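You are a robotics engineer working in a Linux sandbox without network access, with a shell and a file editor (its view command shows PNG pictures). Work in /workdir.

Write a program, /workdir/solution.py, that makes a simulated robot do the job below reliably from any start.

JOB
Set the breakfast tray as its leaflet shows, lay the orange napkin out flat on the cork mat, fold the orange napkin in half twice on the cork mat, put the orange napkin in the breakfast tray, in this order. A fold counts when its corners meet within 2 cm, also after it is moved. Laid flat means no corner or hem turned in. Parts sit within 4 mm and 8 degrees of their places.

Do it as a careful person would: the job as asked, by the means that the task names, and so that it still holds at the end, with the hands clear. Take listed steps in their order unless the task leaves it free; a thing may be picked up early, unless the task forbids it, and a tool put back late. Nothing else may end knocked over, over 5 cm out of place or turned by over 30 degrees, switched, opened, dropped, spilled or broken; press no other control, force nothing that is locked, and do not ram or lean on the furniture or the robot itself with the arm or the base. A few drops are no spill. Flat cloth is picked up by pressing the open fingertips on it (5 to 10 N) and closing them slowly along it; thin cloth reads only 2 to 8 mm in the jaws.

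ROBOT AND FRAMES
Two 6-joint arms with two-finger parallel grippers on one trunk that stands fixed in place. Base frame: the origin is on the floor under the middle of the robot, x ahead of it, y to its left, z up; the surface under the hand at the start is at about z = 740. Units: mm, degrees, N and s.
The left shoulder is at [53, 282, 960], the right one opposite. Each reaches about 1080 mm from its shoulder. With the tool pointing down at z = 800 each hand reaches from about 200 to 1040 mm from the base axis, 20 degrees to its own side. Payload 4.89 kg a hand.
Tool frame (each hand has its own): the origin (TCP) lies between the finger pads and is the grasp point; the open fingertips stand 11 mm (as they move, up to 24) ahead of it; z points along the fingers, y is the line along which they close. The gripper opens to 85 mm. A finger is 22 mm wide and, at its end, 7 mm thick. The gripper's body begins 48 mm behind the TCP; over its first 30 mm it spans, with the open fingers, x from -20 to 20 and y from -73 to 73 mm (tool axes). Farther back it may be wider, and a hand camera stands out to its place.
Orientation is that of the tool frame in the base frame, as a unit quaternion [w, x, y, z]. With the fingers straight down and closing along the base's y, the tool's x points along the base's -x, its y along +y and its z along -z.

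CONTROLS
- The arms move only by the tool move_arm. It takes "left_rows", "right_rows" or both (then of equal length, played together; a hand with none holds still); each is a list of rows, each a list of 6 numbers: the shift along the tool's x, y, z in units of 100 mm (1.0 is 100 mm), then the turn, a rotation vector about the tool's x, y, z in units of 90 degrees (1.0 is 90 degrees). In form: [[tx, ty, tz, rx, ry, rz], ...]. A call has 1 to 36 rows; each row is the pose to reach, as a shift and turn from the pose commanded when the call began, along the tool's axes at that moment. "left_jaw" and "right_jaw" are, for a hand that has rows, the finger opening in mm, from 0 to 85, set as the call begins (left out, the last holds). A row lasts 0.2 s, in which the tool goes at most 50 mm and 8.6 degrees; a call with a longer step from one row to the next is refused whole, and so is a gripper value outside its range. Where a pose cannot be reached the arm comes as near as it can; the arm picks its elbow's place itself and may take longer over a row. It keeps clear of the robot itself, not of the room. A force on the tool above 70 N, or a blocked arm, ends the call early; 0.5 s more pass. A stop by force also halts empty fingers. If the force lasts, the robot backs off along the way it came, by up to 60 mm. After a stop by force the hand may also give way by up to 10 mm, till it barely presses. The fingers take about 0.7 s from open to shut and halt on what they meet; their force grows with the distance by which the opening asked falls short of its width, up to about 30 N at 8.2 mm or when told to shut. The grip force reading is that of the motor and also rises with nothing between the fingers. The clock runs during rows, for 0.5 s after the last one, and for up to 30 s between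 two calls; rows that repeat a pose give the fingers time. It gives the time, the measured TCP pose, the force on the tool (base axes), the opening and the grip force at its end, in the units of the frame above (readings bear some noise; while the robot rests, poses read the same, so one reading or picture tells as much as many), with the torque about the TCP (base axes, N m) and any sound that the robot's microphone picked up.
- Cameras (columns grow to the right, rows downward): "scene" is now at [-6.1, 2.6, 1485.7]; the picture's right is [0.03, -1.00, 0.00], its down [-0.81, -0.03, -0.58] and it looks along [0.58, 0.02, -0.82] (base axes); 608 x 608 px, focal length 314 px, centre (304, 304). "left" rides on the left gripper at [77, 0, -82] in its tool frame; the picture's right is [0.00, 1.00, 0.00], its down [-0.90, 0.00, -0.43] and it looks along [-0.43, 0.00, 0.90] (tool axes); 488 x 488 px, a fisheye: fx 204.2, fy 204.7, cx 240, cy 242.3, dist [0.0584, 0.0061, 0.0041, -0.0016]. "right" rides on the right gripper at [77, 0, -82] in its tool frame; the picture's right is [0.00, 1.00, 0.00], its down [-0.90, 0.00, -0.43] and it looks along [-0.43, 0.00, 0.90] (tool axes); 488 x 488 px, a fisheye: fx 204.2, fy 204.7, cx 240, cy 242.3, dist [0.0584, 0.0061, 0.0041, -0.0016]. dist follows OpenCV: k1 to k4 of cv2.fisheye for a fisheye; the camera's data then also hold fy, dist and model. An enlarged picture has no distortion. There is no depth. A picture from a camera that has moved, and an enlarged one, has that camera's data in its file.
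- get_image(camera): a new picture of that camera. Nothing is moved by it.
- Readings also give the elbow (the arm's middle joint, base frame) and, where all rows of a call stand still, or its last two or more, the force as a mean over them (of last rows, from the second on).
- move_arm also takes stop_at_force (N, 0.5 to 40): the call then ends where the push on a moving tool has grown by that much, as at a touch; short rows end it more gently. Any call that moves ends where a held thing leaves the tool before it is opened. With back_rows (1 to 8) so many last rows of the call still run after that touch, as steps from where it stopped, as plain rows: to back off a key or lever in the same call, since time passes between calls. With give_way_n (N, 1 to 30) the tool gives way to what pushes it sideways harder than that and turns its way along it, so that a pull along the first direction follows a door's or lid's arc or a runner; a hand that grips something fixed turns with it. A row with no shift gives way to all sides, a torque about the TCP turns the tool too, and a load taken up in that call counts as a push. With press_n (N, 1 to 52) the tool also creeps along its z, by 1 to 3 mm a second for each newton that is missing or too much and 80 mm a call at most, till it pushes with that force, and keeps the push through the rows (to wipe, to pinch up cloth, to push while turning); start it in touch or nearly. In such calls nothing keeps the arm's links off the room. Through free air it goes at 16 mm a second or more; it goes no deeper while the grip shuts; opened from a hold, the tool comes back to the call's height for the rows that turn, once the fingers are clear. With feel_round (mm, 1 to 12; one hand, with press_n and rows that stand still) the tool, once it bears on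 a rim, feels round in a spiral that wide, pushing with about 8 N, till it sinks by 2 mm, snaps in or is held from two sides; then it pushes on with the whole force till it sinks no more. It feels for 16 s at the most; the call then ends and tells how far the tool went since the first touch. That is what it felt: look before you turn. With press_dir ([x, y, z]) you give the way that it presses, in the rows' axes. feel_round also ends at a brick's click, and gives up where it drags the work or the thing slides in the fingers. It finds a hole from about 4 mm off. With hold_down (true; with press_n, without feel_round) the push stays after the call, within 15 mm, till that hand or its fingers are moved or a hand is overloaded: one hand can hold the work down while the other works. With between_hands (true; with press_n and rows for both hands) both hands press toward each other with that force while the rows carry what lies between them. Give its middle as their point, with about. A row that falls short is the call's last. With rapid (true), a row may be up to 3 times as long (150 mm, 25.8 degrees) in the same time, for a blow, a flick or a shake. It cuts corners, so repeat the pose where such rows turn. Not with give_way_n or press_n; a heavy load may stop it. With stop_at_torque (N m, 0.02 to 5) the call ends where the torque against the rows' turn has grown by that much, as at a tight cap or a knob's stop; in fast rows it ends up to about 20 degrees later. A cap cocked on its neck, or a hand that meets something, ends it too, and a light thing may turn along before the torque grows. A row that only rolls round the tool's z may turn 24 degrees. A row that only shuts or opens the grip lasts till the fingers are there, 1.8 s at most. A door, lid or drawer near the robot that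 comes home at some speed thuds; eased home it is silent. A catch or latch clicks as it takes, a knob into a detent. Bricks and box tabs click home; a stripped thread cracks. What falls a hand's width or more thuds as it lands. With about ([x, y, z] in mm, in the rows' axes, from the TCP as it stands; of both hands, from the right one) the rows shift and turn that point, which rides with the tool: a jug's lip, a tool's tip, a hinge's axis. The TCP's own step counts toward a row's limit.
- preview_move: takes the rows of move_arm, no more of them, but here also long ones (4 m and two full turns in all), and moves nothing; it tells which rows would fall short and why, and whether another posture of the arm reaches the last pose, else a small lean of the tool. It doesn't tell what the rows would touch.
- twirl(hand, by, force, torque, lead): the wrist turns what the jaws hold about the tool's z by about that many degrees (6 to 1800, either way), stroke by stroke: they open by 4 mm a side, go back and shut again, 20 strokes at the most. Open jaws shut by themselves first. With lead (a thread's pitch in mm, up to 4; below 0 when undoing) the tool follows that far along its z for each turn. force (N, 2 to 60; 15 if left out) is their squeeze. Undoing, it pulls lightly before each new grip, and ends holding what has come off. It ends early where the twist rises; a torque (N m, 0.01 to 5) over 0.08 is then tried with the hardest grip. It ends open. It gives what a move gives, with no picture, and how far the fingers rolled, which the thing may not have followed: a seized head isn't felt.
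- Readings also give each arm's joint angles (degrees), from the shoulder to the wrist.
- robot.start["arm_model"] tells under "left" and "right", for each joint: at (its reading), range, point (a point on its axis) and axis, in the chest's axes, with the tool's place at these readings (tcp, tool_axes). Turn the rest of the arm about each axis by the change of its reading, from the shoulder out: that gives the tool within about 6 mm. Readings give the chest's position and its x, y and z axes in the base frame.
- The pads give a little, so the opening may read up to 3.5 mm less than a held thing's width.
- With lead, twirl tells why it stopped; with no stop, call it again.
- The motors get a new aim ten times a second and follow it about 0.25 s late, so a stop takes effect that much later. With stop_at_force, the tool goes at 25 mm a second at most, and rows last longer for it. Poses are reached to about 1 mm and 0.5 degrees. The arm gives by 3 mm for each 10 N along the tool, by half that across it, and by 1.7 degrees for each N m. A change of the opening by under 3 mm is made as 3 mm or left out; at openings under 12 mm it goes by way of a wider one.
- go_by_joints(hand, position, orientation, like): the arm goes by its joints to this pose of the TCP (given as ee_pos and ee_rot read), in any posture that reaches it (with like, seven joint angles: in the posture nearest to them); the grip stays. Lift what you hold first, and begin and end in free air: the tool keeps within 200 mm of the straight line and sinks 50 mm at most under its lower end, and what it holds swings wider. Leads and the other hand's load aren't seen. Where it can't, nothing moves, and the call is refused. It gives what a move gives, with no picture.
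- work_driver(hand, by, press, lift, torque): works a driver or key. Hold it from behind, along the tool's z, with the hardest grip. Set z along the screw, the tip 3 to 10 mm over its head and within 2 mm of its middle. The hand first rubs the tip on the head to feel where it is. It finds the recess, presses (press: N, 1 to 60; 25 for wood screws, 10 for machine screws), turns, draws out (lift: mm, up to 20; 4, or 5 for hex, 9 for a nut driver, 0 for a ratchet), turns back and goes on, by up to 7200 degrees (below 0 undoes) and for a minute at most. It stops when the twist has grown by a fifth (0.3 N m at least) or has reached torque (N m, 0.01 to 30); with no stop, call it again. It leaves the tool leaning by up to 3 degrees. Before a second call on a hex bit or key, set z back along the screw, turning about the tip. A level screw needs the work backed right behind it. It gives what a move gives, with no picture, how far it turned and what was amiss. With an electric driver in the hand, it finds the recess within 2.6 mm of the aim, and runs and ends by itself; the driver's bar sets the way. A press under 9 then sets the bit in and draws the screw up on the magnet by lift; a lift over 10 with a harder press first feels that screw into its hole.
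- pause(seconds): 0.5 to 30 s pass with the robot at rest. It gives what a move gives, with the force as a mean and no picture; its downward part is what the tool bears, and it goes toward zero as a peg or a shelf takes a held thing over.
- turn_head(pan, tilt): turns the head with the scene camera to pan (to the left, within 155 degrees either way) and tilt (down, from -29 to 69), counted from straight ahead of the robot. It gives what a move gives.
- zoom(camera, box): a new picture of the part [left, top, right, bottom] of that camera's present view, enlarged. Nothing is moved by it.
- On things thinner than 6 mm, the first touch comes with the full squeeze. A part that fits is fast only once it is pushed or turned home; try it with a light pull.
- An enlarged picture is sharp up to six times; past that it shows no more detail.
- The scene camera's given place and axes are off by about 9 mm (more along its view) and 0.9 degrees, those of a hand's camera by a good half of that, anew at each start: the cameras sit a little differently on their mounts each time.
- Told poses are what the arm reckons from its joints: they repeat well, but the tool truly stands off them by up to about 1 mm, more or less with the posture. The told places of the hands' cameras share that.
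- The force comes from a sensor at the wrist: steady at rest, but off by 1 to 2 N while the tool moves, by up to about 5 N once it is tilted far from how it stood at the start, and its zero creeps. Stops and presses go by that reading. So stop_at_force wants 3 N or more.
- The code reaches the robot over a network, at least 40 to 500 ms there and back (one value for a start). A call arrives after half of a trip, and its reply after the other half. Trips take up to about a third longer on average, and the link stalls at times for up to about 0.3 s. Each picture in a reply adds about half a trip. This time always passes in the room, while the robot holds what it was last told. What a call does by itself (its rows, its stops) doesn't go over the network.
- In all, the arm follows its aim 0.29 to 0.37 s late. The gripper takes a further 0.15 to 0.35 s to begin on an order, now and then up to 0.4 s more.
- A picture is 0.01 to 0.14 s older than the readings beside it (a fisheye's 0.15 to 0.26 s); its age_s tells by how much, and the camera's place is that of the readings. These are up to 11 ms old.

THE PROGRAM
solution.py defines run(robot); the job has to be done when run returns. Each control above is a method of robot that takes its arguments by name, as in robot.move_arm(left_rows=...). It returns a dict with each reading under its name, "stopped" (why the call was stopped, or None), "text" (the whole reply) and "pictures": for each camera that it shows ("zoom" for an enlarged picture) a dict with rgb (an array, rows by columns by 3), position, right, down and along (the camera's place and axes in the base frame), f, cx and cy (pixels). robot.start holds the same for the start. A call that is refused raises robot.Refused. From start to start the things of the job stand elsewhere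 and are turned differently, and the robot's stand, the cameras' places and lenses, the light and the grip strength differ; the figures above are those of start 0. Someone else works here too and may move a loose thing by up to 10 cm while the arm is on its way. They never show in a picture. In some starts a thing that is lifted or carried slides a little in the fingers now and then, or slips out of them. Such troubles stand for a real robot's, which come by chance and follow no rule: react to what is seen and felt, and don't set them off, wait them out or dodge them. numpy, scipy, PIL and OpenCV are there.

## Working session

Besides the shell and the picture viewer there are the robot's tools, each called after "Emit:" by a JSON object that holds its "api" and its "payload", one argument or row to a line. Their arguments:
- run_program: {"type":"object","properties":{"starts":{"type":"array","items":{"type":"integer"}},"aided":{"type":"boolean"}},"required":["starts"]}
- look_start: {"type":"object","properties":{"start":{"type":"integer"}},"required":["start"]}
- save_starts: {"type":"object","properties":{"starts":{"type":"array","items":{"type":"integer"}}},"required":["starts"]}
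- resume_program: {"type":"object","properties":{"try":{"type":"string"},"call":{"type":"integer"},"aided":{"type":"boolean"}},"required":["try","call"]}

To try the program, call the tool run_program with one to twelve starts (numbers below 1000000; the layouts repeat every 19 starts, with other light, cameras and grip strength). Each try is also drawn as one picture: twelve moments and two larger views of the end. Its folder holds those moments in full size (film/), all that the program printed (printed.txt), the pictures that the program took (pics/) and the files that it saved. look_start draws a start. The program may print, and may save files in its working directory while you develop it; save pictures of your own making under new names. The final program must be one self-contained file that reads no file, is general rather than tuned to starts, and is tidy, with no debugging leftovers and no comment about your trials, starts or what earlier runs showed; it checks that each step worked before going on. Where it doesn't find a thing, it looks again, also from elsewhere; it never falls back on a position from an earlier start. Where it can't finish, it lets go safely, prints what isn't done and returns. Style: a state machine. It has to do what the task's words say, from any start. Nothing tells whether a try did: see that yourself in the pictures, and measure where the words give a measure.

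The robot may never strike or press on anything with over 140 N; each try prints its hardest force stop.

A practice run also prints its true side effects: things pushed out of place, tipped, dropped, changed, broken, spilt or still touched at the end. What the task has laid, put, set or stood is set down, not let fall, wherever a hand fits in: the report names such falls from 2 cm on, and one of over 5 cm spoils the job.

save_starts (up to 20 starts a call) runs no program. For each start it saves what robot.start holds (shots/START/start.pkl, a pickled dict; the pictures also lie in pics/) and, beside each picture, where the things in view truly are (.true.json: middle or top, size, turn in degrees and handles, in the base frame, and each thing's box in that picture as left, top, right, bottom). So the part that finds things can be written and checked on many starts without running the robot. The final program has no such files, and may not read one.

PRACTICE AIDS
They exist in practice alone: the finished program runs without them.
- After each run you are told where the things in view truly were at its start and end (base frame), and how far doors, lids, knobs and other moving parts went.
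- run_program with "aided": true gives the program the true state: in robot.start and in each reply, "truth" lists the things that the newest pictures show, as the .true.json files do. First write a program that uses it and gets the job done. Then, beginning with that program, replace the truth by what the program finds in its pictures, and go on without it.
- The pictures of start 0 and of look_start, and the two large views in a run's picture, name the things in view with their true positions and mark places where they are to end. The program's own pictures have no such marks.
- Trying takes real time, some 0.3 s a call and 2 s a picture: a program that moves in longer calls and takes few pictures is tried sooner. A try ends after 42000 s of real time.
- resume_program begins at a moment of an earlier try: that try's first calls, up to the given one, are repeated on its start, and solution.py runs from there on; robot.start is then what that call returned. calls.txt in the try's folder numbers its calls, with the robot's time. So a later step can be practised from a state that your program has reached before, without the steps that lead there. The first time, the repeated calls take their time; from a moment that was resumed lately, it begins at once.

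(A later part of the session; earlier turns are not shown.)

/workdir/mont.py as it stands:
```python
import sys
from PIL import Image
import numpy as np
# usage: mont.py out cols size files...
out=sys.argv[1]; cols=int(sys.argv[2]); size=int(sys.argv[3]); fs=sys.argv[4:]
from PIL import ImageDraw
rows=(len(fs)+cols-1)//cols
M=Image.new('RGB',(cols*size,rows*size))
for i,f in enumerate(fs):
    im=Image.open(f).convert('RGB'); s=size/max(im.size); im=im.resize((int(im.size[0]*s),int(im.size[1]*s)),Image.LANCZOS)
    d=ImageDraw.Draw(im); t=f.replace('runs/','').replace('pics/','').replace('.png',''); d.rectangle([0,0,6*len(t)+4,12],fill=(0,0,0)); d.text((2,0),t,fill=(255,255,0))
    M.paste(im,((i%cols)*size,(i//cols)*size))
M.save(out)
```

Emit:
{"api": "run_program", "payload": {
  "starts": [113,114,115,116,117,118,119,120],
  "aided": true
}}

```text
start 113: the program ran to its end; ended at 396 s after 202 calls; force stops 0; side effects: none; picture: runs/057_start113/film.png
truly, at the start (base frame, mm): egg cup middle [574.0, -320.0, 763.0], turned -86.0 degrees; boiled egg middle [617.0, -505.0, 767.0], turned 174.0 degrees; salt pot middle [559.0, -115.0, 768.0], turned 152.0 degrees; pepper pot middle [561.0, -185.0, 768.0], turned 82.0 degrees; little jam jar middle [575.0, -249.0, 762.0], turned -103.0 degrees; orange napkin middle [700.0, 451.0, 761.0], its own corners [[663.0, 457.0, 741.0], [720.0, 365.0, 741.0], [637.0, 474.0, 747.0], [657.0, 535.0, 741.0]], 20% lying open; cork mat top [713.0, 125.0, 743.0], turned -90.0 degrees; breakfast tray top [738.0, -220.0, 746.0], turned -90.0 degrees; breakfast tray middle [738.0, -260.0, 752.0], turned -90.0 degrees; egg ring middle [556.0, -402.0, 746.0], turned -90.0 degrees; breakfast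 tray leaflet middle [989.0, -336.0, 873.0], turned -92.0 degrees
truly, at the end (base frame, mm): egg cup middle [819.0, -379.0, 769.0], turned -45.0 degrees; boiled egg middle [731.0, -354.0, 775.0], turned -170.0 degrees; salt pot middle [559.0, -115.0, 768.0], turned 152.0 degrees; pepper pot middle [561.0, -185.0, 768.0], turned 82.0 degrees; little jam jar middle [575.0, -249.0, 762.0], turned -103.0 degrees; orange napkin middle [700.0, 451.0, 761.0], its own corners [[663.0, 457.0, 741.0], [720.0, 365.0, 741.0], [637.0, 474.0, 747.0], [657.0, 535.0, 741.0]], 20% lying open; cork mat top [713.0, 125.0, 743.0], turned -90.0 degrees; breakfast tray top [738.0, -220.0, 746.0], turned -90.0 degrees; egg ring middle [556.0, -402.0, 746.0], turned -90.0 degrees; breakfast tray middle [738.0, -260.0, 752.0], turned -90.0 degrees; breakfast tray leaflet middle [995.0, -337.0, 873.0], turned -91.0 degrees; brownie middle [638.0, -812.0, 762.0], turned -87.0 degrees
 search_parts
    tries = self.attempt("find the " + self.part.name, 9)
  File "solution.py", line 901, in attempt
    raise Stuck("could not " + what)
<run_path>.Stuck: could not find the boiled egg

search_parts 4 {'lay out the fallen boiled egg': 2}

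start 114: the program ran to its end; ended at 486 s after 233 calls; force stops 0; side effects: none; picture: runs/057_start114/film.png
truly, at the start (base frame, mm): egg cup middle [620.0, -327.0, 763.0], turned -99.0 degrees; boiled egg middle [646.0, -480.0, 767.0], turned 27.0 degrees; salt pot middle [620.0, -168.0, 768.0], turned 9.0 degrees; pepper pot middle [616.0, -104.0, 768.0], turned 99.0 degrees; little jam jar middle [578.0, -243.0, 762.0], turned 9.0 degrees; orange napkin middle [728.0, 420.0, 760.0], its own corners [[690.0, 433.0, 743.0], [741.0, 335.0, 743.0], [768.0, 535.0, 752.0], [696.0, 510.0, 740.0]], 22% lying open; cork mat top [763.0, 125.0, 743.0], turned -90.0 degrees; breakfast tray top [788.0, -220.0, 746.0], turned -90.0 degrees; egg ring middle [606.0, -402.0, 746.0], turned -90.0 degrees; breakfast tray middle [788.0, -260.0, 752.0], turned -90.0 degrees
truly, at the end (base frame, mm): egg cup middle [865.0, -374.0, 769.0], turned -99.0 degrees; boiled egg middle [641.0, -249.0, 737.0], turned -3.0 degrees; salt pot middle [620.0, -168.0, 768.0], turned 9.0 degrees; pepper pot middle [616.0, -104.0, 768.0], turned 99.0 degrees; little jam jar middle [578.0, -243.0, 762.0], turned 9.0 degrees; orange napkin middle [728.0, 420.0, 760.0], its own corners [[690.0, 433.0, 743.0], [741.0, 335.0, 743.0], [768.0, 535.0, 752.0], [696.0, 510.0, 740.0]], 22% lying open; cork mat top [763.0, 125.0, 743.0], turned -90.0 degrees; breakfast tray top [785.0, -214.0, 746.0], turned -91.0 degrees; breakfast tray middle [785.0, -254.0, 752.0], turned -91.0 degrees; egg ring middle [606.0, -402.0, 746.0], turned -90.0 degrees; breakfast tray leaflet middle [1066.0, -170.0, 873.0], turned -90.0 degrees
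ies = self.attempt("lay out the fallen " + self.part.name, 8)
  File "solution.py", line 901, in attempt
    raise Stuck("could not " + what)
<run_path>.Stuck: could not lay out the fallen boiled egg

lay_out 4 {'lay out the fallen boiled egg': 8, 'stand up the fallen boiled egg': 3}

start 115: the program ran to its end; ended at 681 s after 371 calls; force stops 0; side effects: none; picture: runs/057_start115/film.png
truly, at the start (base frame, mm): egg cup middle [499.0, -271.0, 763.0], turned -81.0 degrees; boiled egg middle [517.0, -383.0, 771.0], turned -94.0 degrees; salt pot middle [513.0, -181.0, 768.0], turned -163.0 degrees; pepper pot middle [530.0, -61.0, 768.0], turned -5.0 degrees; little jam jar middle [514.0, -457.0, 762.0], turned 66.0 degrees; orange napkin middle [657.0, 454.0, 758.0], its own corners [[615.0, 467.0, 745.0], [640.0, 379.0, 741.0], [657.0, 536.0, 756.0], [644.0, 545.0, 741.0]], 20% lying open; cork mat top [663.0, 175.0, 743.0], turned -90.0 degrees; breakfast tray top [688.0, -170.0, 746.0], turned -90.0 degrees; breakfast tray middle [688.0, -210.0, 752.0], turned -90.0 degrees; egg ring middle [517.0, -383.0, 746.0], turned -94.0 degrees
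truly, at the end (base frame, mm): egg cup middle [769.0, -330.0, 769.0], turned -81.0 degrees; boiled egg middle [769.0, -330.0, 797.0], turned 86.0 degrees; salt pot middle [657.0, -330.0, 774.0], turned -166.0 degrees; pepper pot middle [605.0, -330.0, 774.0], turned -27.0 degrees; little jam jar middle [711.0, -330.0, 768.0], turned 167.0 degrees; orange napkin middle [657.0, 454.0, 758.0], its own corners [[615.0, 467.0, 745.0], [640.0, 379.0, 741.0], [657.0, 536.0, 756.0], [644.0, 545.0, 741.0]], 20% lying open; cork mat top [663.0, 175.0, 743.0], turned -90.0 degrees; breakfast tray top [688.0, -170.0, 746.0], turned -90.0 degrees; egg ring middle [517.0, -384.0, 746.0], turned -94.0 degrees; breakfast tray middle [688.0, -210.0, 752.0], turned -90.0 degrees; breakfast tray leaflet middle [981.0, -174.0, 873.0], turned -92.0 degrees; brownie middle [588.0, -762.0, 762.0], turned -87.0 degrees
find_napkin 0 {'lay out the fallen boiled egg': 2, 'stand up the fallen boiled egg': 3, 'lay out the fallen jam jar': 1, 'stand up the fallen jam jar': 1, 'lay out the fallen pepper pot': 1, 'stand up the fallen pepper pot': 1}

start 116: the program ran to its end; ended at 311 s after 182 calls; force stops 0; side effects: none; picture: runs/057_start116/film.png
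truly, at the start (base frame, mm): egg cup middle [447.0, -326.0, 763.0], turned 118.0 degrees; boiled egg middle [447.0, -642.0, 767.0], turned 97.0 degrees; salt pot middle [469.0, -488.0, 768.0], turned 155.0 degrees; pepper pot middle [407.0, -242.0, 768.0], turned 135.0 degrees; little jam jar middle [456.0, -409.0, 762.0], turned 104.0 degrees; orange napkin middle [592.0, 258.0, 761.0], its own corners [[566.0, 282.0, 741.0], [604.0, 178.0, 743.0], [542.0, 284.0, 741.0], [581.0, 364.0, 741.0]], 19% lying open; cork mat top [613.0, -25.0, 743.0], turned -90.0 degrees; breakfast tray top [638.0, -370.0, 746.0], turned -90.0 degrees; egg ring middle [456.0, -552.0, 746.0], turned -90.0 degrees; breakfast tray middle [638.0, -410.0, 752.0], turned -90.0 degrees
truly, at the end (base frame, mm): egg cup middle [719.0, -529.0, 769.0], turned 117.0 degrees; boiled egg middle [683.0, -501.0, 783.0], turned -23.0 degrees; salt pot middle [469.0, -488.0, 768.0], turned 155.0 degrees; pepper pot middle [407.0, -242.0, 768.0], turned 135.0 degrees; little jam jar middle [456.0, -409.0, 762.0], turned 104.0 degrees; orange napkin middle [592.0, 258.0, 761.0], its own corners [[566.0, 282.0, 741.0], [604.0, 178.0, 743.0], [542.0, 284.0, 741.0], [581.0, 364.0, 741.0]], 19% lying open; cork mat top [613.0, -25.0, 743.0], turned -90.0 degrees; breakfast tray top [638.0, -370.0, 746.0], turned -90.0 degrees; breakfast tray middle [638.0, -410.0, 752.0], turned -90.0 degrees; egg ring middle [456.0, -552.0, 746.0], turned -90.0 degrees; breakfast tray leaflet middle [922.0, -429.0, 873.0], turned -83.0 degrees
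f.part.name, 8)
    ~~~~~~~~~~~~^^^^^^^^^^^^^^^^^^^^^^^^^^^^^^^^^^^^
  File "solution.py", line 901, in attempt
    raise Stuck("could not " + what)
<run_path>.Stuck: could not pick up the boiled egg

pick_part 4 {'lay out the fallen boiled egg': 1, 'stand up the fallen boiled egg': 2}

start 117: the program ran to its end; ended at 676 s after 346 calls; force stops 0; side effects: none; picture: runs/057_start117/film.png
truly, at the start (base frame, mm): egg cup middle [571.0, -322.0, 763.0], turned 68.0 degrees; boiled egg middle [647.0, -475.0, 771.0], turned -109.0 degrees; salt pot middle [564.0, -122.0, 768.0], turned -96.0 degrees; pepper pot middle [552.0, -205.0, 768.0], turned -65.0 degrees; little jam jar middle [554.0, -532.0, 762.0], turned -89.0 degrees; orange napkin middle [789.0, 429.0, 760.0], its own corners [[772.0, 451.0, 741.0], [758.0, 347.0, 742.0], [908.0, 485.0, 741.0], [837.0, 514.0, 741.0]], 26% lying open; cork mat top [713.0, 125.0, 743.0], turned -90.0 degrees; breakfast tray top [738.0, -220.0, 746.0], turned -90.0 degrees; breakfast tray middle [738.0, -260.0, 752.0], turned -90.0 degrees; egg ring middle [647.0, -475.0, 746.0], turned -109.0 degrees
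truly, at the end (base frame, mm): egg cup middle [821.0, -380.0, 769.0], turned 68.0 degrees; boiled egg middle [821.0, -380.0, 797.0], turned 31.0 degrees; salt pot middle [564.0, -122.0, 768.0], turned -96.0 degrees; pepper pot middle [552.0, -205.0, 768.0], turned -65.0 degrees; little jam jar middle [754.0, -388.0, 772.0], turned -83.0 degrees; orange napkin middle [789.0, 429.0, 760.0], its own corners [[772.0, 451.0, 741.0], [758.0, 347.0, 742.0], [908.0, 485.0, 741.0], [837.0, 514.0, 741.0]], 26% lying open; cork mat top [713.0, 125.0, 743.0], turned -90.0 degrees; breakfast tray top [738.0, -220.0, 746.0], turned -90.0 degrees; breakfast tray leaflet middle [1030.0, -212.0, 873.0], turned -92.0 degrees; breakfast tray middle [738.0, -260.0, 752.0], turned -90.0 degrees; egg ring middle [647.0, -475.0, 746.0], turned -108.0 degrees; lemon square middle [738.0, -812.0, 762.0], turned -92.0 degrees
 in search_parts
    tries = self.attempt("find the " + self.part.name, 9)
  File "solution.py", line 901, in attempt
    raise Stuck("could not " + what)
<run_path>.Stuck: could not find the jam jar

search_parts 3 {'lay out the fallen boiled egg': 4, 'stand up the fallen boiled egg': 4}

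start 118: the program ran to its end; ended at 135 s after 88 calls; force stops 0; side effects: none; picture: runs/057_start118/film.png
truly, at the start (base frame, mm): egg cup middle [506.0, -329.0, 763.0], turned -80.0 degrees; boiled egg middle [517.0, -405.0, 771.0], turned -71.0 degrees; salt pot middle [478.0, -104.0, 768.0], turned 72.0 degrees; pepper pot middle [606.0, -481.0, 768.0], turned 123.0 degrees; little jam jar middle [509.0, -222.0, 762.0], turned -91.0 degrees; orange napkin middle [657.0, 467.0, 762.0], its own corners [[654.0, 504.0, 741.0], [619.0, 389.0, 741.0], [645.0, 459.0, 795.0], [721.0, 576.0, 741.0]], 23% lying open; cork mat top [663.0, 125.0, 743.0], turned -90.0 degrees; breakfast tray top [688.0, -220.0, 746.0], turned -90.0 degrees; egg ring middle [517.0, -405.0, 746.0], turned -71.0 degrees; breakfast tray middle [688.0, -260.0, 752.0], turned -90.0 degrees; breakfast tray leaflet middle [961.0, -266.0, 873.0], turned -96.0 degrees
truly, at the end (base frame, mm): egg cup middle [616.0, -319.0, 774.0], turned -78.0 degrees; boiled egg middle [517.0, -405.0, 771.0], turned -71.0 degrees; salt pot middle [478.0, -104.0, 768.0], turned 72.0 degrees; pepper pot middle [606.0, -481.0, 768.0], turned 123.0 degrees; little jam jar middle [509.0, -222.0, 762.0], turned -91.0 degrees; orange napkin middle [657.0, 467.0, 762.0], its own corners [[654.0, 504.0, 741.0], [619.0, 389.0, 741.0], [645.0, 459.0, 795.0], [721.0, 576.0, 741.0]], 23% lying open; cork mat top [663.0, 125.0, 743.0], turned -90.0 degrees; breakfast tray top [688.0, -220.0, 746.0], turned -90.0 degrees; breakfast tray middle [688.0, -260.0, 752.0], turned -90.0 degrees; egg ring middle [517.0, -405.0, 746.0], turned -71.0 degrees; breakfast tray leaflet middle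 [961.0, -266.0, 873.0], turned -96.0 degrees
self.part.name, 8)
    ~~~~~~~~~~~~^^^^^^^^^^^^^^^^^^^^^^^^^^^^^^^^^^^^
  File "solution.py", line 901, in attempt
    raise Stuck("could not " + what)
<run_path>.Stuck: could not pick up the egg cup

pick_part 5 {}

start 119: the program ran to its end; ended at 918 s after 486 calls; force stops 0; side effects: none; picture: runs/057_start119/film.png
truly, at the start (base frame, mm): egg cup middle [664.0, -596.0, 763.0], turned -92.0 degrees; boiled egg middle [548.0, -504.0, 771.0], turned -95.0 degrees; salt pot middle [573.0, -223.0, 768.0], turned 11.0 degrees; pepper pot middle [561.0, -445.0, 768.0], turned 94.0 degrees; little jam jar middle [560.0, -346.0, 762.0], turned -82.0 degrees; orange napkin middle [692.0, 333.0, 762.0], its own corners [[673.0, 370.0, 742.0], [653.0, 260.0, 742.0], [642.0, 349.0, 786.0], [725.0, 424.0, 741.0]], 18% lying open; cork mat top [713.0, 25.0, 743.0], turned -90.0 degrees; breakfast tray top [738.0, -320.0, 746.0], turned -90.0 degrees; egg ring middle [548.0, -504.0, 746.0], turned -95.0 degrees; breakfast tray middle [738.0, -360.0, 752.0], turned -90.0 degrees
truly, at the end (base frame, mm): egg cup middle [817.0, -480.0, 769.0], turned -93.0 degrees; boiled egg middle [816.0, -480.0, 797.0], turned 30.0 degrees; salt pot middle [705.0, -479.0, 774.0], turned 117.0 degrees; pepper pot middle [652.0, -479.0, 774.0], turned -17.0 degrees; little jam jar middle [759.0, -480.0, 768.0], turned 75.0 degrees; orange napkin middle [692.0, 333.0, 762.0], its own corners [[673.0, 370.0, 742.0], [653.0, 260.0, 742.0], [642.0, 349.0, 786.0], [725.0, 424.0, 741.0]], 18% lying open; cork mat top [713.0, 25.0, 743.0], turned -90.0 degrees; breakfast tray top [737.0, -320.0, 746.0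], turned -90.0 degrees; egg ring middle [548.0, -504.0, 746.0], turned -96.0 degrees; breakfast tray middle [736.0, -360.0, 752.0], turned -90.0 degrees; breakfast tray leaflet middle [1000.0, -387.0, 873.0], turned -82.0 degrees; brownie middle [638.0, -912.0, 762.0], turned -87.0 degrees
find_napkin 0 {'lay out the fallen boiled egg': 4, 'stand up the fallen boiled egg': 6, 'lay out the fallen jam jar': 1, 'stand up the fallen jam jar': 1, 'lay out the fallen salt pot': 1, 'stand up the fallen salt pot': 1, 'lay out the fallen pepper pot': 1, 'stand up the fallen pepper pot': 1}

start 120: the program ran to its end; ended at 822 s after 461 calls; force stops 0; side effects: none; picture: runs/057_start120/film.png
truly, at the start (base frame, mm): egg cup middle [621.0, -342.0, 763.0], turned 27.0 degrees; boiled egg middle [601.0, -432.0, 771.0], turned -120.0 degrees; salt pot middle [612.0, -111.0, 768.0], turned -59.0 degrees; pepper pot middle [629.0, -175.0, 768.0], turned 30.0 degrees; little jam jar middle [602.0, -254.0, 762.0], turned -90.0 degrees; orange napkin middle [739.0, 422.0, 762.0], its own corners [[727.0, 463.0, 741.0], [718.0, 347.0, 740.0], [724.0, 442.0, 770.0], [795.0, 525.0, 741.0]], 20% lying open; cork mat top [763.0, 125.0, 743.0], turned -90.0 degrees; breakfast tray top [788.0, -220.0, 746.0], turned -90.0 degrees; egg ring middle [601.0, -432.0, 746.0], turned -120.0 degrees; breakfast tray middle [788.0, -260.0, 752.0], turned -90.0 degrees
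truly, at the end (base frame, mm): egg cup middle [858.0, -384.0, 769.0], turned 27.0 degrees; boiled egg middle [858.0, -384.0, 797.0], turned -2.0 degrees; salt pot middle [737.0, -390.0, 771.0], turned -86.0 degrees; pepper pot middle [693.0, -381.0, 774.0], turned 139.0 degrees; little jam jar middle [801.0, -383.0, 768.0], turned -1.0 degrees; orange napkin middle [739.0, 422.0, 762.0], its own corners [[727.0, 463.0, 741.0], [718.0, 347.0, 740.0], [724.0, 442.0, 770.0], [795.0, 525.0, 741.0]], 20% lying open; cork mat top [763.0, 125.0, 743.0], turned -90.0 degrees; breakfast tray top [780.0, -223.0, 746.0], turned -91.0 degrees; egg ring middle [601.0, -432.0, 746.0], turned -120.0 degrees; breakfast tray middle [779.0, -263.0, 752.0], turned -91.0 degrees; breakfast tray leaflet middle [1060.0, -267.0, 873.0], turned -92.0 degrees; brownie middle [688.0, -812.0, 762.0], turned -87.0 degrees
find_napkin 0 {'lay out the fallen boiled egg': 2, 'stand up the fallen boiled egg': 3, 'lay out the fallen jam jar': 1, 'stand up the fallen jam jar': 1, 'lay out the fallen salt pot': 1, 'stand up the fallen salt pot': 1, 'lay out the fallen pepper pot': 1, 'stand up the fallen pepper pot': 1}
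```

```bash
cd /workdir; for s in 113 116 117 118 120; do echo "== $s"; grep -E "^STATE|DROP|FALLEN|TRUE|SUSP|fit_egg|triang|left the tool" runs/057_start$s/log.txt | grep -v choose_part | tail -$([ $s = 120 ] && echo 48 || echo 12) | cut -c1-110; done; python3 mont.py pics/m.png 6 240 $(for s in 113 114 116 117 118 120; do ls runs/057_start$s/pics/*zoom.png | tail -1; done; for s in 113 114 116 117 118 120; do ls runs/057_start$s/f[0-9]*.jpg | tail -1; done)
```

```text
== 113
    -> FALLEN egg 0.84 [ 729.3 -352.6  766.4] 290
    -> TRUE boiled egg [731.0, -354.0, 775.0] [ -6.8 -94.4] 101
STATE look_at_suspect
    -> FALLEN egg 0.71 [ 644.9 -388.   766.4] 60
    -> TRUE boiled egg [731.0, -354.0, 775.0] [ -6.8 -94.4] 101
STATE look_at_suspect
    -> FALLEN egg 0.75 [ 838.3 -361.6  766.4] 240
    -> TRUE boiled egg [731.0, -354.0, 775.0] [ -6.8 -94.4] 101
STATE look_at_suspect
    -> FALLEN egg 0.57 [ 558.9 -394.   760.4] 25
    -> TRUE boiled egg [731.0, -354.0, 775.0] [ -6.8 -94.4] 101
STATE search_parts
== 116
    -> fit_egg (array([ 683.7, -501. ,  784. ]), np.float64(-160.46611091238148), np.float64(-87.0479378594828
STATE pick_part
STATE look_at_suspect
    -> TRUE boiled egg [683.0, -501.0, 783.0] [ 44.6 -90.8] 0
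STATE check_egg
    -> fit_egg (array([ 683.3, -500.9,  784.3]), np.float64(-161.2250758875271), np.float64(-89.01595235519684
STATE pick_part
STATE look_at_suspect
    -> TRUE boiled egg [683.0, -501.0, 783.0] [ 44.6 -90.8] 0
STATE check_egg
    -> fit_egg (array([ 683.6, -500.8,  784.4]), np.float64(-151.63715331849164), np.float64(-88.4037971070519
STATE pick_part
== 117
    -> TRUE little jam jar [754.0, -388.0, 772.0] [  16.3 -127.5] 68
STATE search_parts
    -> SUSPECTS [[-89, -207]] 8s
STATE look_at_suspect
    -> FALLEN jar 0.45 [ 651.1 -469.4  759.5] 180
    -> TRUE little jam jar [754.0, -388.0, 772.0] [  16.3 -127.5] 68
STATE search_parts
    -> SUSPECTS [[114, -162]] 8s
STATE look_at_suspect
    -> FALLEN jar 0.42 [ 835.1 -406.6  765.5] 180
    -> TRUE little jam jar [754.0, -388.0, 772.0] [  16.3 -127.5] 68
STATE search_parts
== 118
STATE look_at_suspect
    -> TRUE egg cup [616.0, -319.0, 774.0] [-73.3 -57.6] 18
STATE pick_part
STATE look_at_suspect
    -> TRUE egg cup [616.0, -319.0, 774.0] [-73.3 -57.6] 18
STATE pick_part
STATE look_at_suspect
    -> TRUE egg cup [616.0, -319.0, 774.0] [-73.3 -57.6] 18
STATE pick_part
STATE look_at_suspect
    -> TRUE egg cup [616.0, -319.0, 774.0] [-73.3 -57.6] 18
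STATE pick_part
== 120
STATE search_parts
STATE pick_part
    -> triangulate [ 734.3 -173.5  790.4]
STATE carry_part
STATE seat_part
STATE check_part
STATE tell_salt
STATE pick_part
    -> triangulate [ 612.3 -111.9  797.3]
DROP salt pot
STATE search_parts
    -> SUSPECTS [[-175, -55], [-85, -154], [-82, 148], [-181, 103]] 7s
STATE look_at_suspect
    -> FALLEN pot 1.00 [ 604.  -314.2  756. ] 0
    -> TRUE salt pot [603.0, -314.0, 756.0] [-175.8  -54.2] 90
STATE lay_out
STATE look_at_suspect
    -> FALLEN pot 1.00 [ 746.9 -250.7  762. ] 285
    -> TRUE salt pot [746.0, -250.0, 762.0] [-33.7  11.9] 90
STATE stand_up
STATE look_at_suspect
    -> TRUE salt pot [747.0, -172.0, 774.0] [-33.9  89.9] 0
STATE tell_salt
STATE pick_part
    -> triangulate [ 747.1 -173.2  802.9]
STATE carry_part
STATE seat_part
STATE check_part
STATE pick_part
    -> triangulate [ 570.8 -179.8  796.6]
DROP pepper pot
STATE search_parts
    -> SUSPECTS [[-50, 111], [49, -143], [-85, -150], [-70, 135]] 7s
STATE look_at_suspect
    -> FALLEN pot 0.94 [ 727.8 -152.7  762. ] 200
    -> TRUE pepper pot [728.0, -152.0, 762.0] [-53.  110.3] 90
STATE lay_out
STATE look_at_suspect
    -> FALLEN pot 0.99 [ 743.3 -254.   762. ] 285
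    -> TRUE pepper pot [743.0, -254.0, 762.0] [-36.4   8.5] 90
STATE stand_up
STATE look_at_suspect
    -> TRUE pepper pot [747.0, -173.0, 774.0] [-33.6  89.6] 0
STATE pick_part
    -> triangulate [ 747.2 -173.6  802.9]
STATE carry_part
STATE seat_part
STATE check_partls: cannot access 'runs/057_start118/f[0-9]*.jpg': No such file or directory
```

View /workdir/pics/m.png

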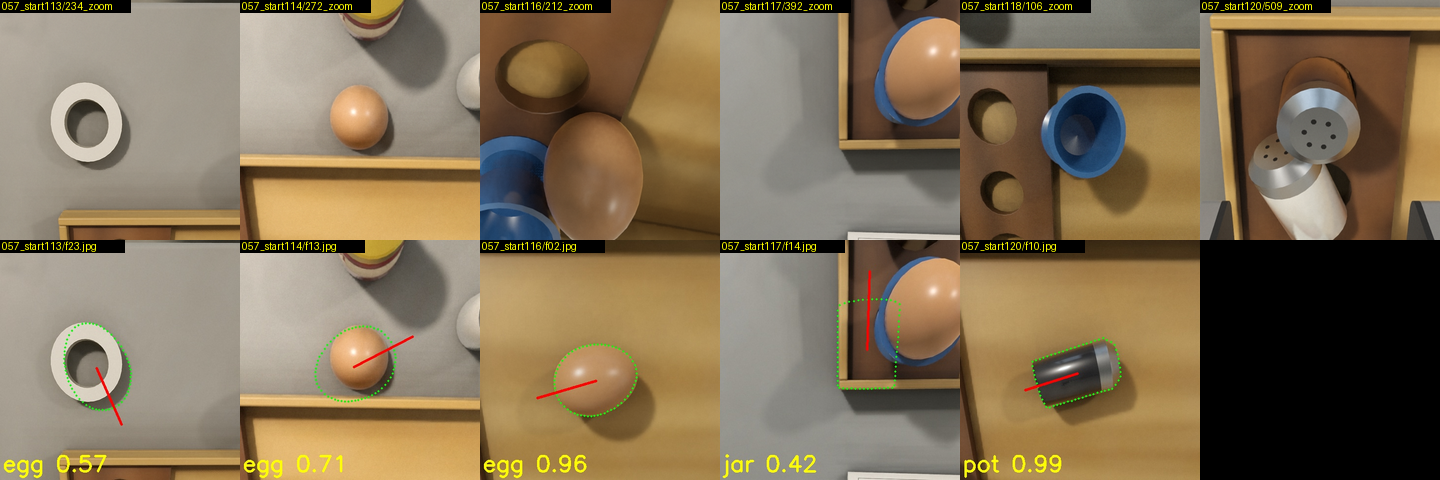

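```bash
cd /workdir && awk '/DROP pepper/{f=1} f' runs/057_start120/log.txt | grep -vE "zoom|find_things|nap " | cut -c1-200 | head -60; grep -n -B3 -A3 "left the tool" runs/057_start118/log.txt | cut -c1-200 | head -20
```

```text
DROP pepper pot
  [404 712.7s r730] move_arm r_rows=10 | r [571.1, -180.4, 883.1] o32.4 g20.5 F[0.1, 0.6, -0.5]
  [405 717.7s r735] move_arm r_rows=21 | r [771.8, -376.2, 822.9] o32.4 g20.9 F[1.4, 0.5, 0.3]
  [406 719.0s r736] move_arm r_rows=1 r_jaw=46.4 | r [771.8, -376.2, 822.9] o46.8 g0.1 F[0.6, 0.5, 0.5]
  [407 720.6s r738] move_arm r_rows=4 | r [771.8, -376.2, 879.9] o46.4 g0.1 F[0.2, 0.4, -0.1]
STATE search_parts
  [408 723.6s r740] move_arm r_rows=8 r_jaw=85.0 | r [786.2, -263.9, 1020.2] o85.1 g0.1 F[0.3, 0.6, 0.1]
    -> SUSPECTS [[-50, 111], [49, -143], [-85, -150], [-70, 135]] 7s
STATE choose_part
STATE look_at_suspect
  [418 737.1s r761] move_arm r_rows=8 r_jaw=85.0 | r [807.7, -152.4, 880.0] o85.1 g0.0 F[0.4, 0.4, 0.4]
    -> FALLEN pot 0.94 [ 727.8 -152.7  762. ] 200
    -> TRUE pepper pot [728.0, -152.0, 762.0] [-53.  110.3] 90
STATE lay_out
  [420 740.7s r764] move_arm r_rows=8 r_jaw=44.0 | r [727.4, -152.4, 827.9] o43.9 g0.1 F[0.2, 0.5, 0.3]
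  [421 744.0s r766] move_arm stop_at_force=5 r_rows=13 | r [727.9, -153.0, 776.6] o43.9 g0.0 F[0.4, 0.4, 0.4]
  [422 745.6s r768] move_arm r_rows=1 r_jaw=22.0 | r [727.9, -153.0, 776.7] o32.4 g19.8 F[0.3, 0.3, 0.8]
  [423 750.2s r772] move_arm r_rows=19 | r [744.9, -252.3, 797.5] o32.4 g19.7 F[0.4, 0.1, 0.0]
  [424 753.7s r776] move_arm stop_at_force=5 r_rows=13 | r [744.7, -252.6, 776.7] o32.4 g19.6 F[0.7, 0.6, 1.2]
     TEXT stopped in row 13 (right hand): the force on the tool changed by as much as was asked; the commanded pose now lies on the row's line, as far along as the tool got
  [425 755.0s r777] move_arm stop_at_force=5 r_rows=2 | r [744.8, -252.5, 776.7] o32.4 g20.1 F[0.7, 0.7, 1.5]
     TEXT stopped in row 2 (right hand): the force on the tool changed by as much as was asked; the commanded pose now lies on the row's line, as far along as the tool got
  [426 756.6s r779] move_arm r_rows=1 r_jaw=46.4 | r [744.8, -252.6, 776.7] o46.1 g0.0 F[0.6, 0.6, 0.5]
  [427 758.6s r780] move_arm r_rows=6 | r [744.6, -252.5, 880.0] o46.1 g0.0 F[0.3, 0.4, -0.1]
STATE choose_part
STATE look_at_suspect
  [428 763.5s r783] move_arm r_rows=18 r_jaw=85.0 | r [821.6, -253.6, 879.9] o85.1 g0.0 F[0.1, 0.5, 0.4]
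    -> FALLEN pot 0.99 [ 743.3 -254.   762. ] 285
    -> TRUE pepper pot [743.0, -254.0, 762.0] [-36.4   8.5] 90
STATE stand_up
  [430 768.3s r787] move_arm r_rows=14 r_jaw=44.0 | r [741.1, -245.9, 825.5] o44.5 g0.1 F[0.0, 1.6, 0.8]
  [431 771.6s r789] move_arm stop_at_force=5 r_rows=13 | r [741.2, -246.8, 775.7] o44.5 g0.0 F[-0.2, 1.8, 0.2]
  [432 773.0s r790] move_arm r_rows=1 r_jaw=22.0 | r [741.1, -246.8, 775.6] o32.0 g18.9 F[0.0, 1.7, 0.0]
  [433 776.8s r794] move_arm r_rows=15 | r [750.1, -185.7, 801.5] o32.0 g18.5 F[-0.6, -1.9, -0.5]
  [434 780.2s r798] move_arm stop_at_force=5 r_rows=12 | r [749.9, -185.7, 780.5] o32.0 g19.4 F[-0.4, -1.7, 0.8]
     TEXT stopped in row 12 (right hand): the force on the tool changed by as much as was asked; the commanded pose now lies on the row's line, as far along as the tool got
  [435 781.5s r799] move_arm stop_at_force=5 r_rows=2 | r [749.9, -185.7, 780.4] o32.0 g19.2 F[-0.2, -1.6, 1.0]
     TEXT stopped in row 2 (right hand): the force on the tool changed by as much as was asked; the commanded pose now lies on the row's line, as far along as the tool got
  [436 782.8s r801] move_arm r_rows=1 r_jaw=46.0 | r [749.9, -185.7, 780.4] o46.1 g0.1 F[-0.3, -1.7, 0.4]
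  [437 784.8s r802] move_arm r_rows=6 | r [749.9, -185.8, 880.2] o46.1 g0.0 F[-0.7, -2.0, -0.2]
STATE choose_part
STATE look_at_suspect
  [438 789.4s r804] move_arm r_rows=16 r_jaw=85.0 | r [821.7, -167.5, 880.2] o85.1 g0.1 F[0.2, 0.1, 0.3]
    -> TRUE pepper pot [747.0, -173.0, 774.0] [-33.6  89.6] 0
STATE choose_part
STATE pick_part
  [440 791.6s r806] move_arm r_rows=6 r_jaw=85.0 | r [824.5, -174.6, 879.7] o85.1 g0.0 F[0.6, 0.7, 0.1]
  [442 794.6s r809] move_arm r_rows=6 r_jaw=46.0 | r [747.1, -173.4, 866.8] o46.1 g0.1 F[0.7, 0.6, 0.4]
    -> triangulate [ 747.2 -173.6  802.9]
  [444 795.9s r810] move_arm r_rows=1 | r [747.1, -173.5, 835.9] o46.1 g0.1 F[0.1, 0.4, 1.0]
  [445 798.9s r812] move_arm stop_at_force=5 r_rows=11 | r [747.3, -174.3, 794.7] o46.1 g0.1 F[0.3, 0.0, 0.7]
  [446 800.2s r813] move_arm r_rows=1 r_jaw=22.0 | r [747.3, -174.4, 794.8] o32.4 g19.9 F[0.3, 0.1, 0.8]
STATE carry_part
  [447 801.4s r814] move_arm r_rows=2 | r [747.1, -174.3, 808.9] o32.4 g20.2 F[0.3, 0.3, -0.6]
  [448 805.0s r817] move_arm r_rows=14 | r [848.9, -319.2, 810.1] o32.4 g19.9 F[0.4, 0.4, -0.1]
    -> refine_slab ([779.49, -263.33, -0.93], np.float64(0.36))
  [450 806.5s r819] move_arm r_rows=2 | r [848.1, -318.9, 824.3] o32.4 g19.8 F[0.6, 0.5, -0.5]
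  [451 810.2s r824] move_arm r_rows=15 | r [694.4, -381.9, 824.8] o32.4 g20.0 F[0.2, 0.6, -0.3]
STATE seat_part
  [452 812.4s r826] move_arm r_rows=7 | r [694.6, -381.9, 808.3] o32.4 g20.2 F[0.4, 0.4, -0.1]
46-STATE carry_part
47-  [31 49.6s r55] move_arm r_rows=2 | r [507.4, -329.5, 808.1] o46.9 g31.8 F[0.8, -0.4, -1.2]
48-  [32 52.0s r58] move_arm r_rows=18 | r [642.0, -322.2, 810.1] o36.4 g0.3 F[0.1, 0.0, -0.4]
49:     TEXT stopped in row 9 (right hand): the held thing left the tool; the commanded pose is now the measured one
50-STATE start_over
51-  [33 53.6s r59] move_arm r_rows=1 r_jaw=62.0 | r [642.3, -321.8, 809.9] o62.3 g0.1 F[0.0, -0.3, -0.4]
52-  [34 55.2s r61] move_arm r_rows=4 | r [642.0, -321.9, 880.0] o62.3 g0.1 F[0.3, -0.4, -0.4]
```

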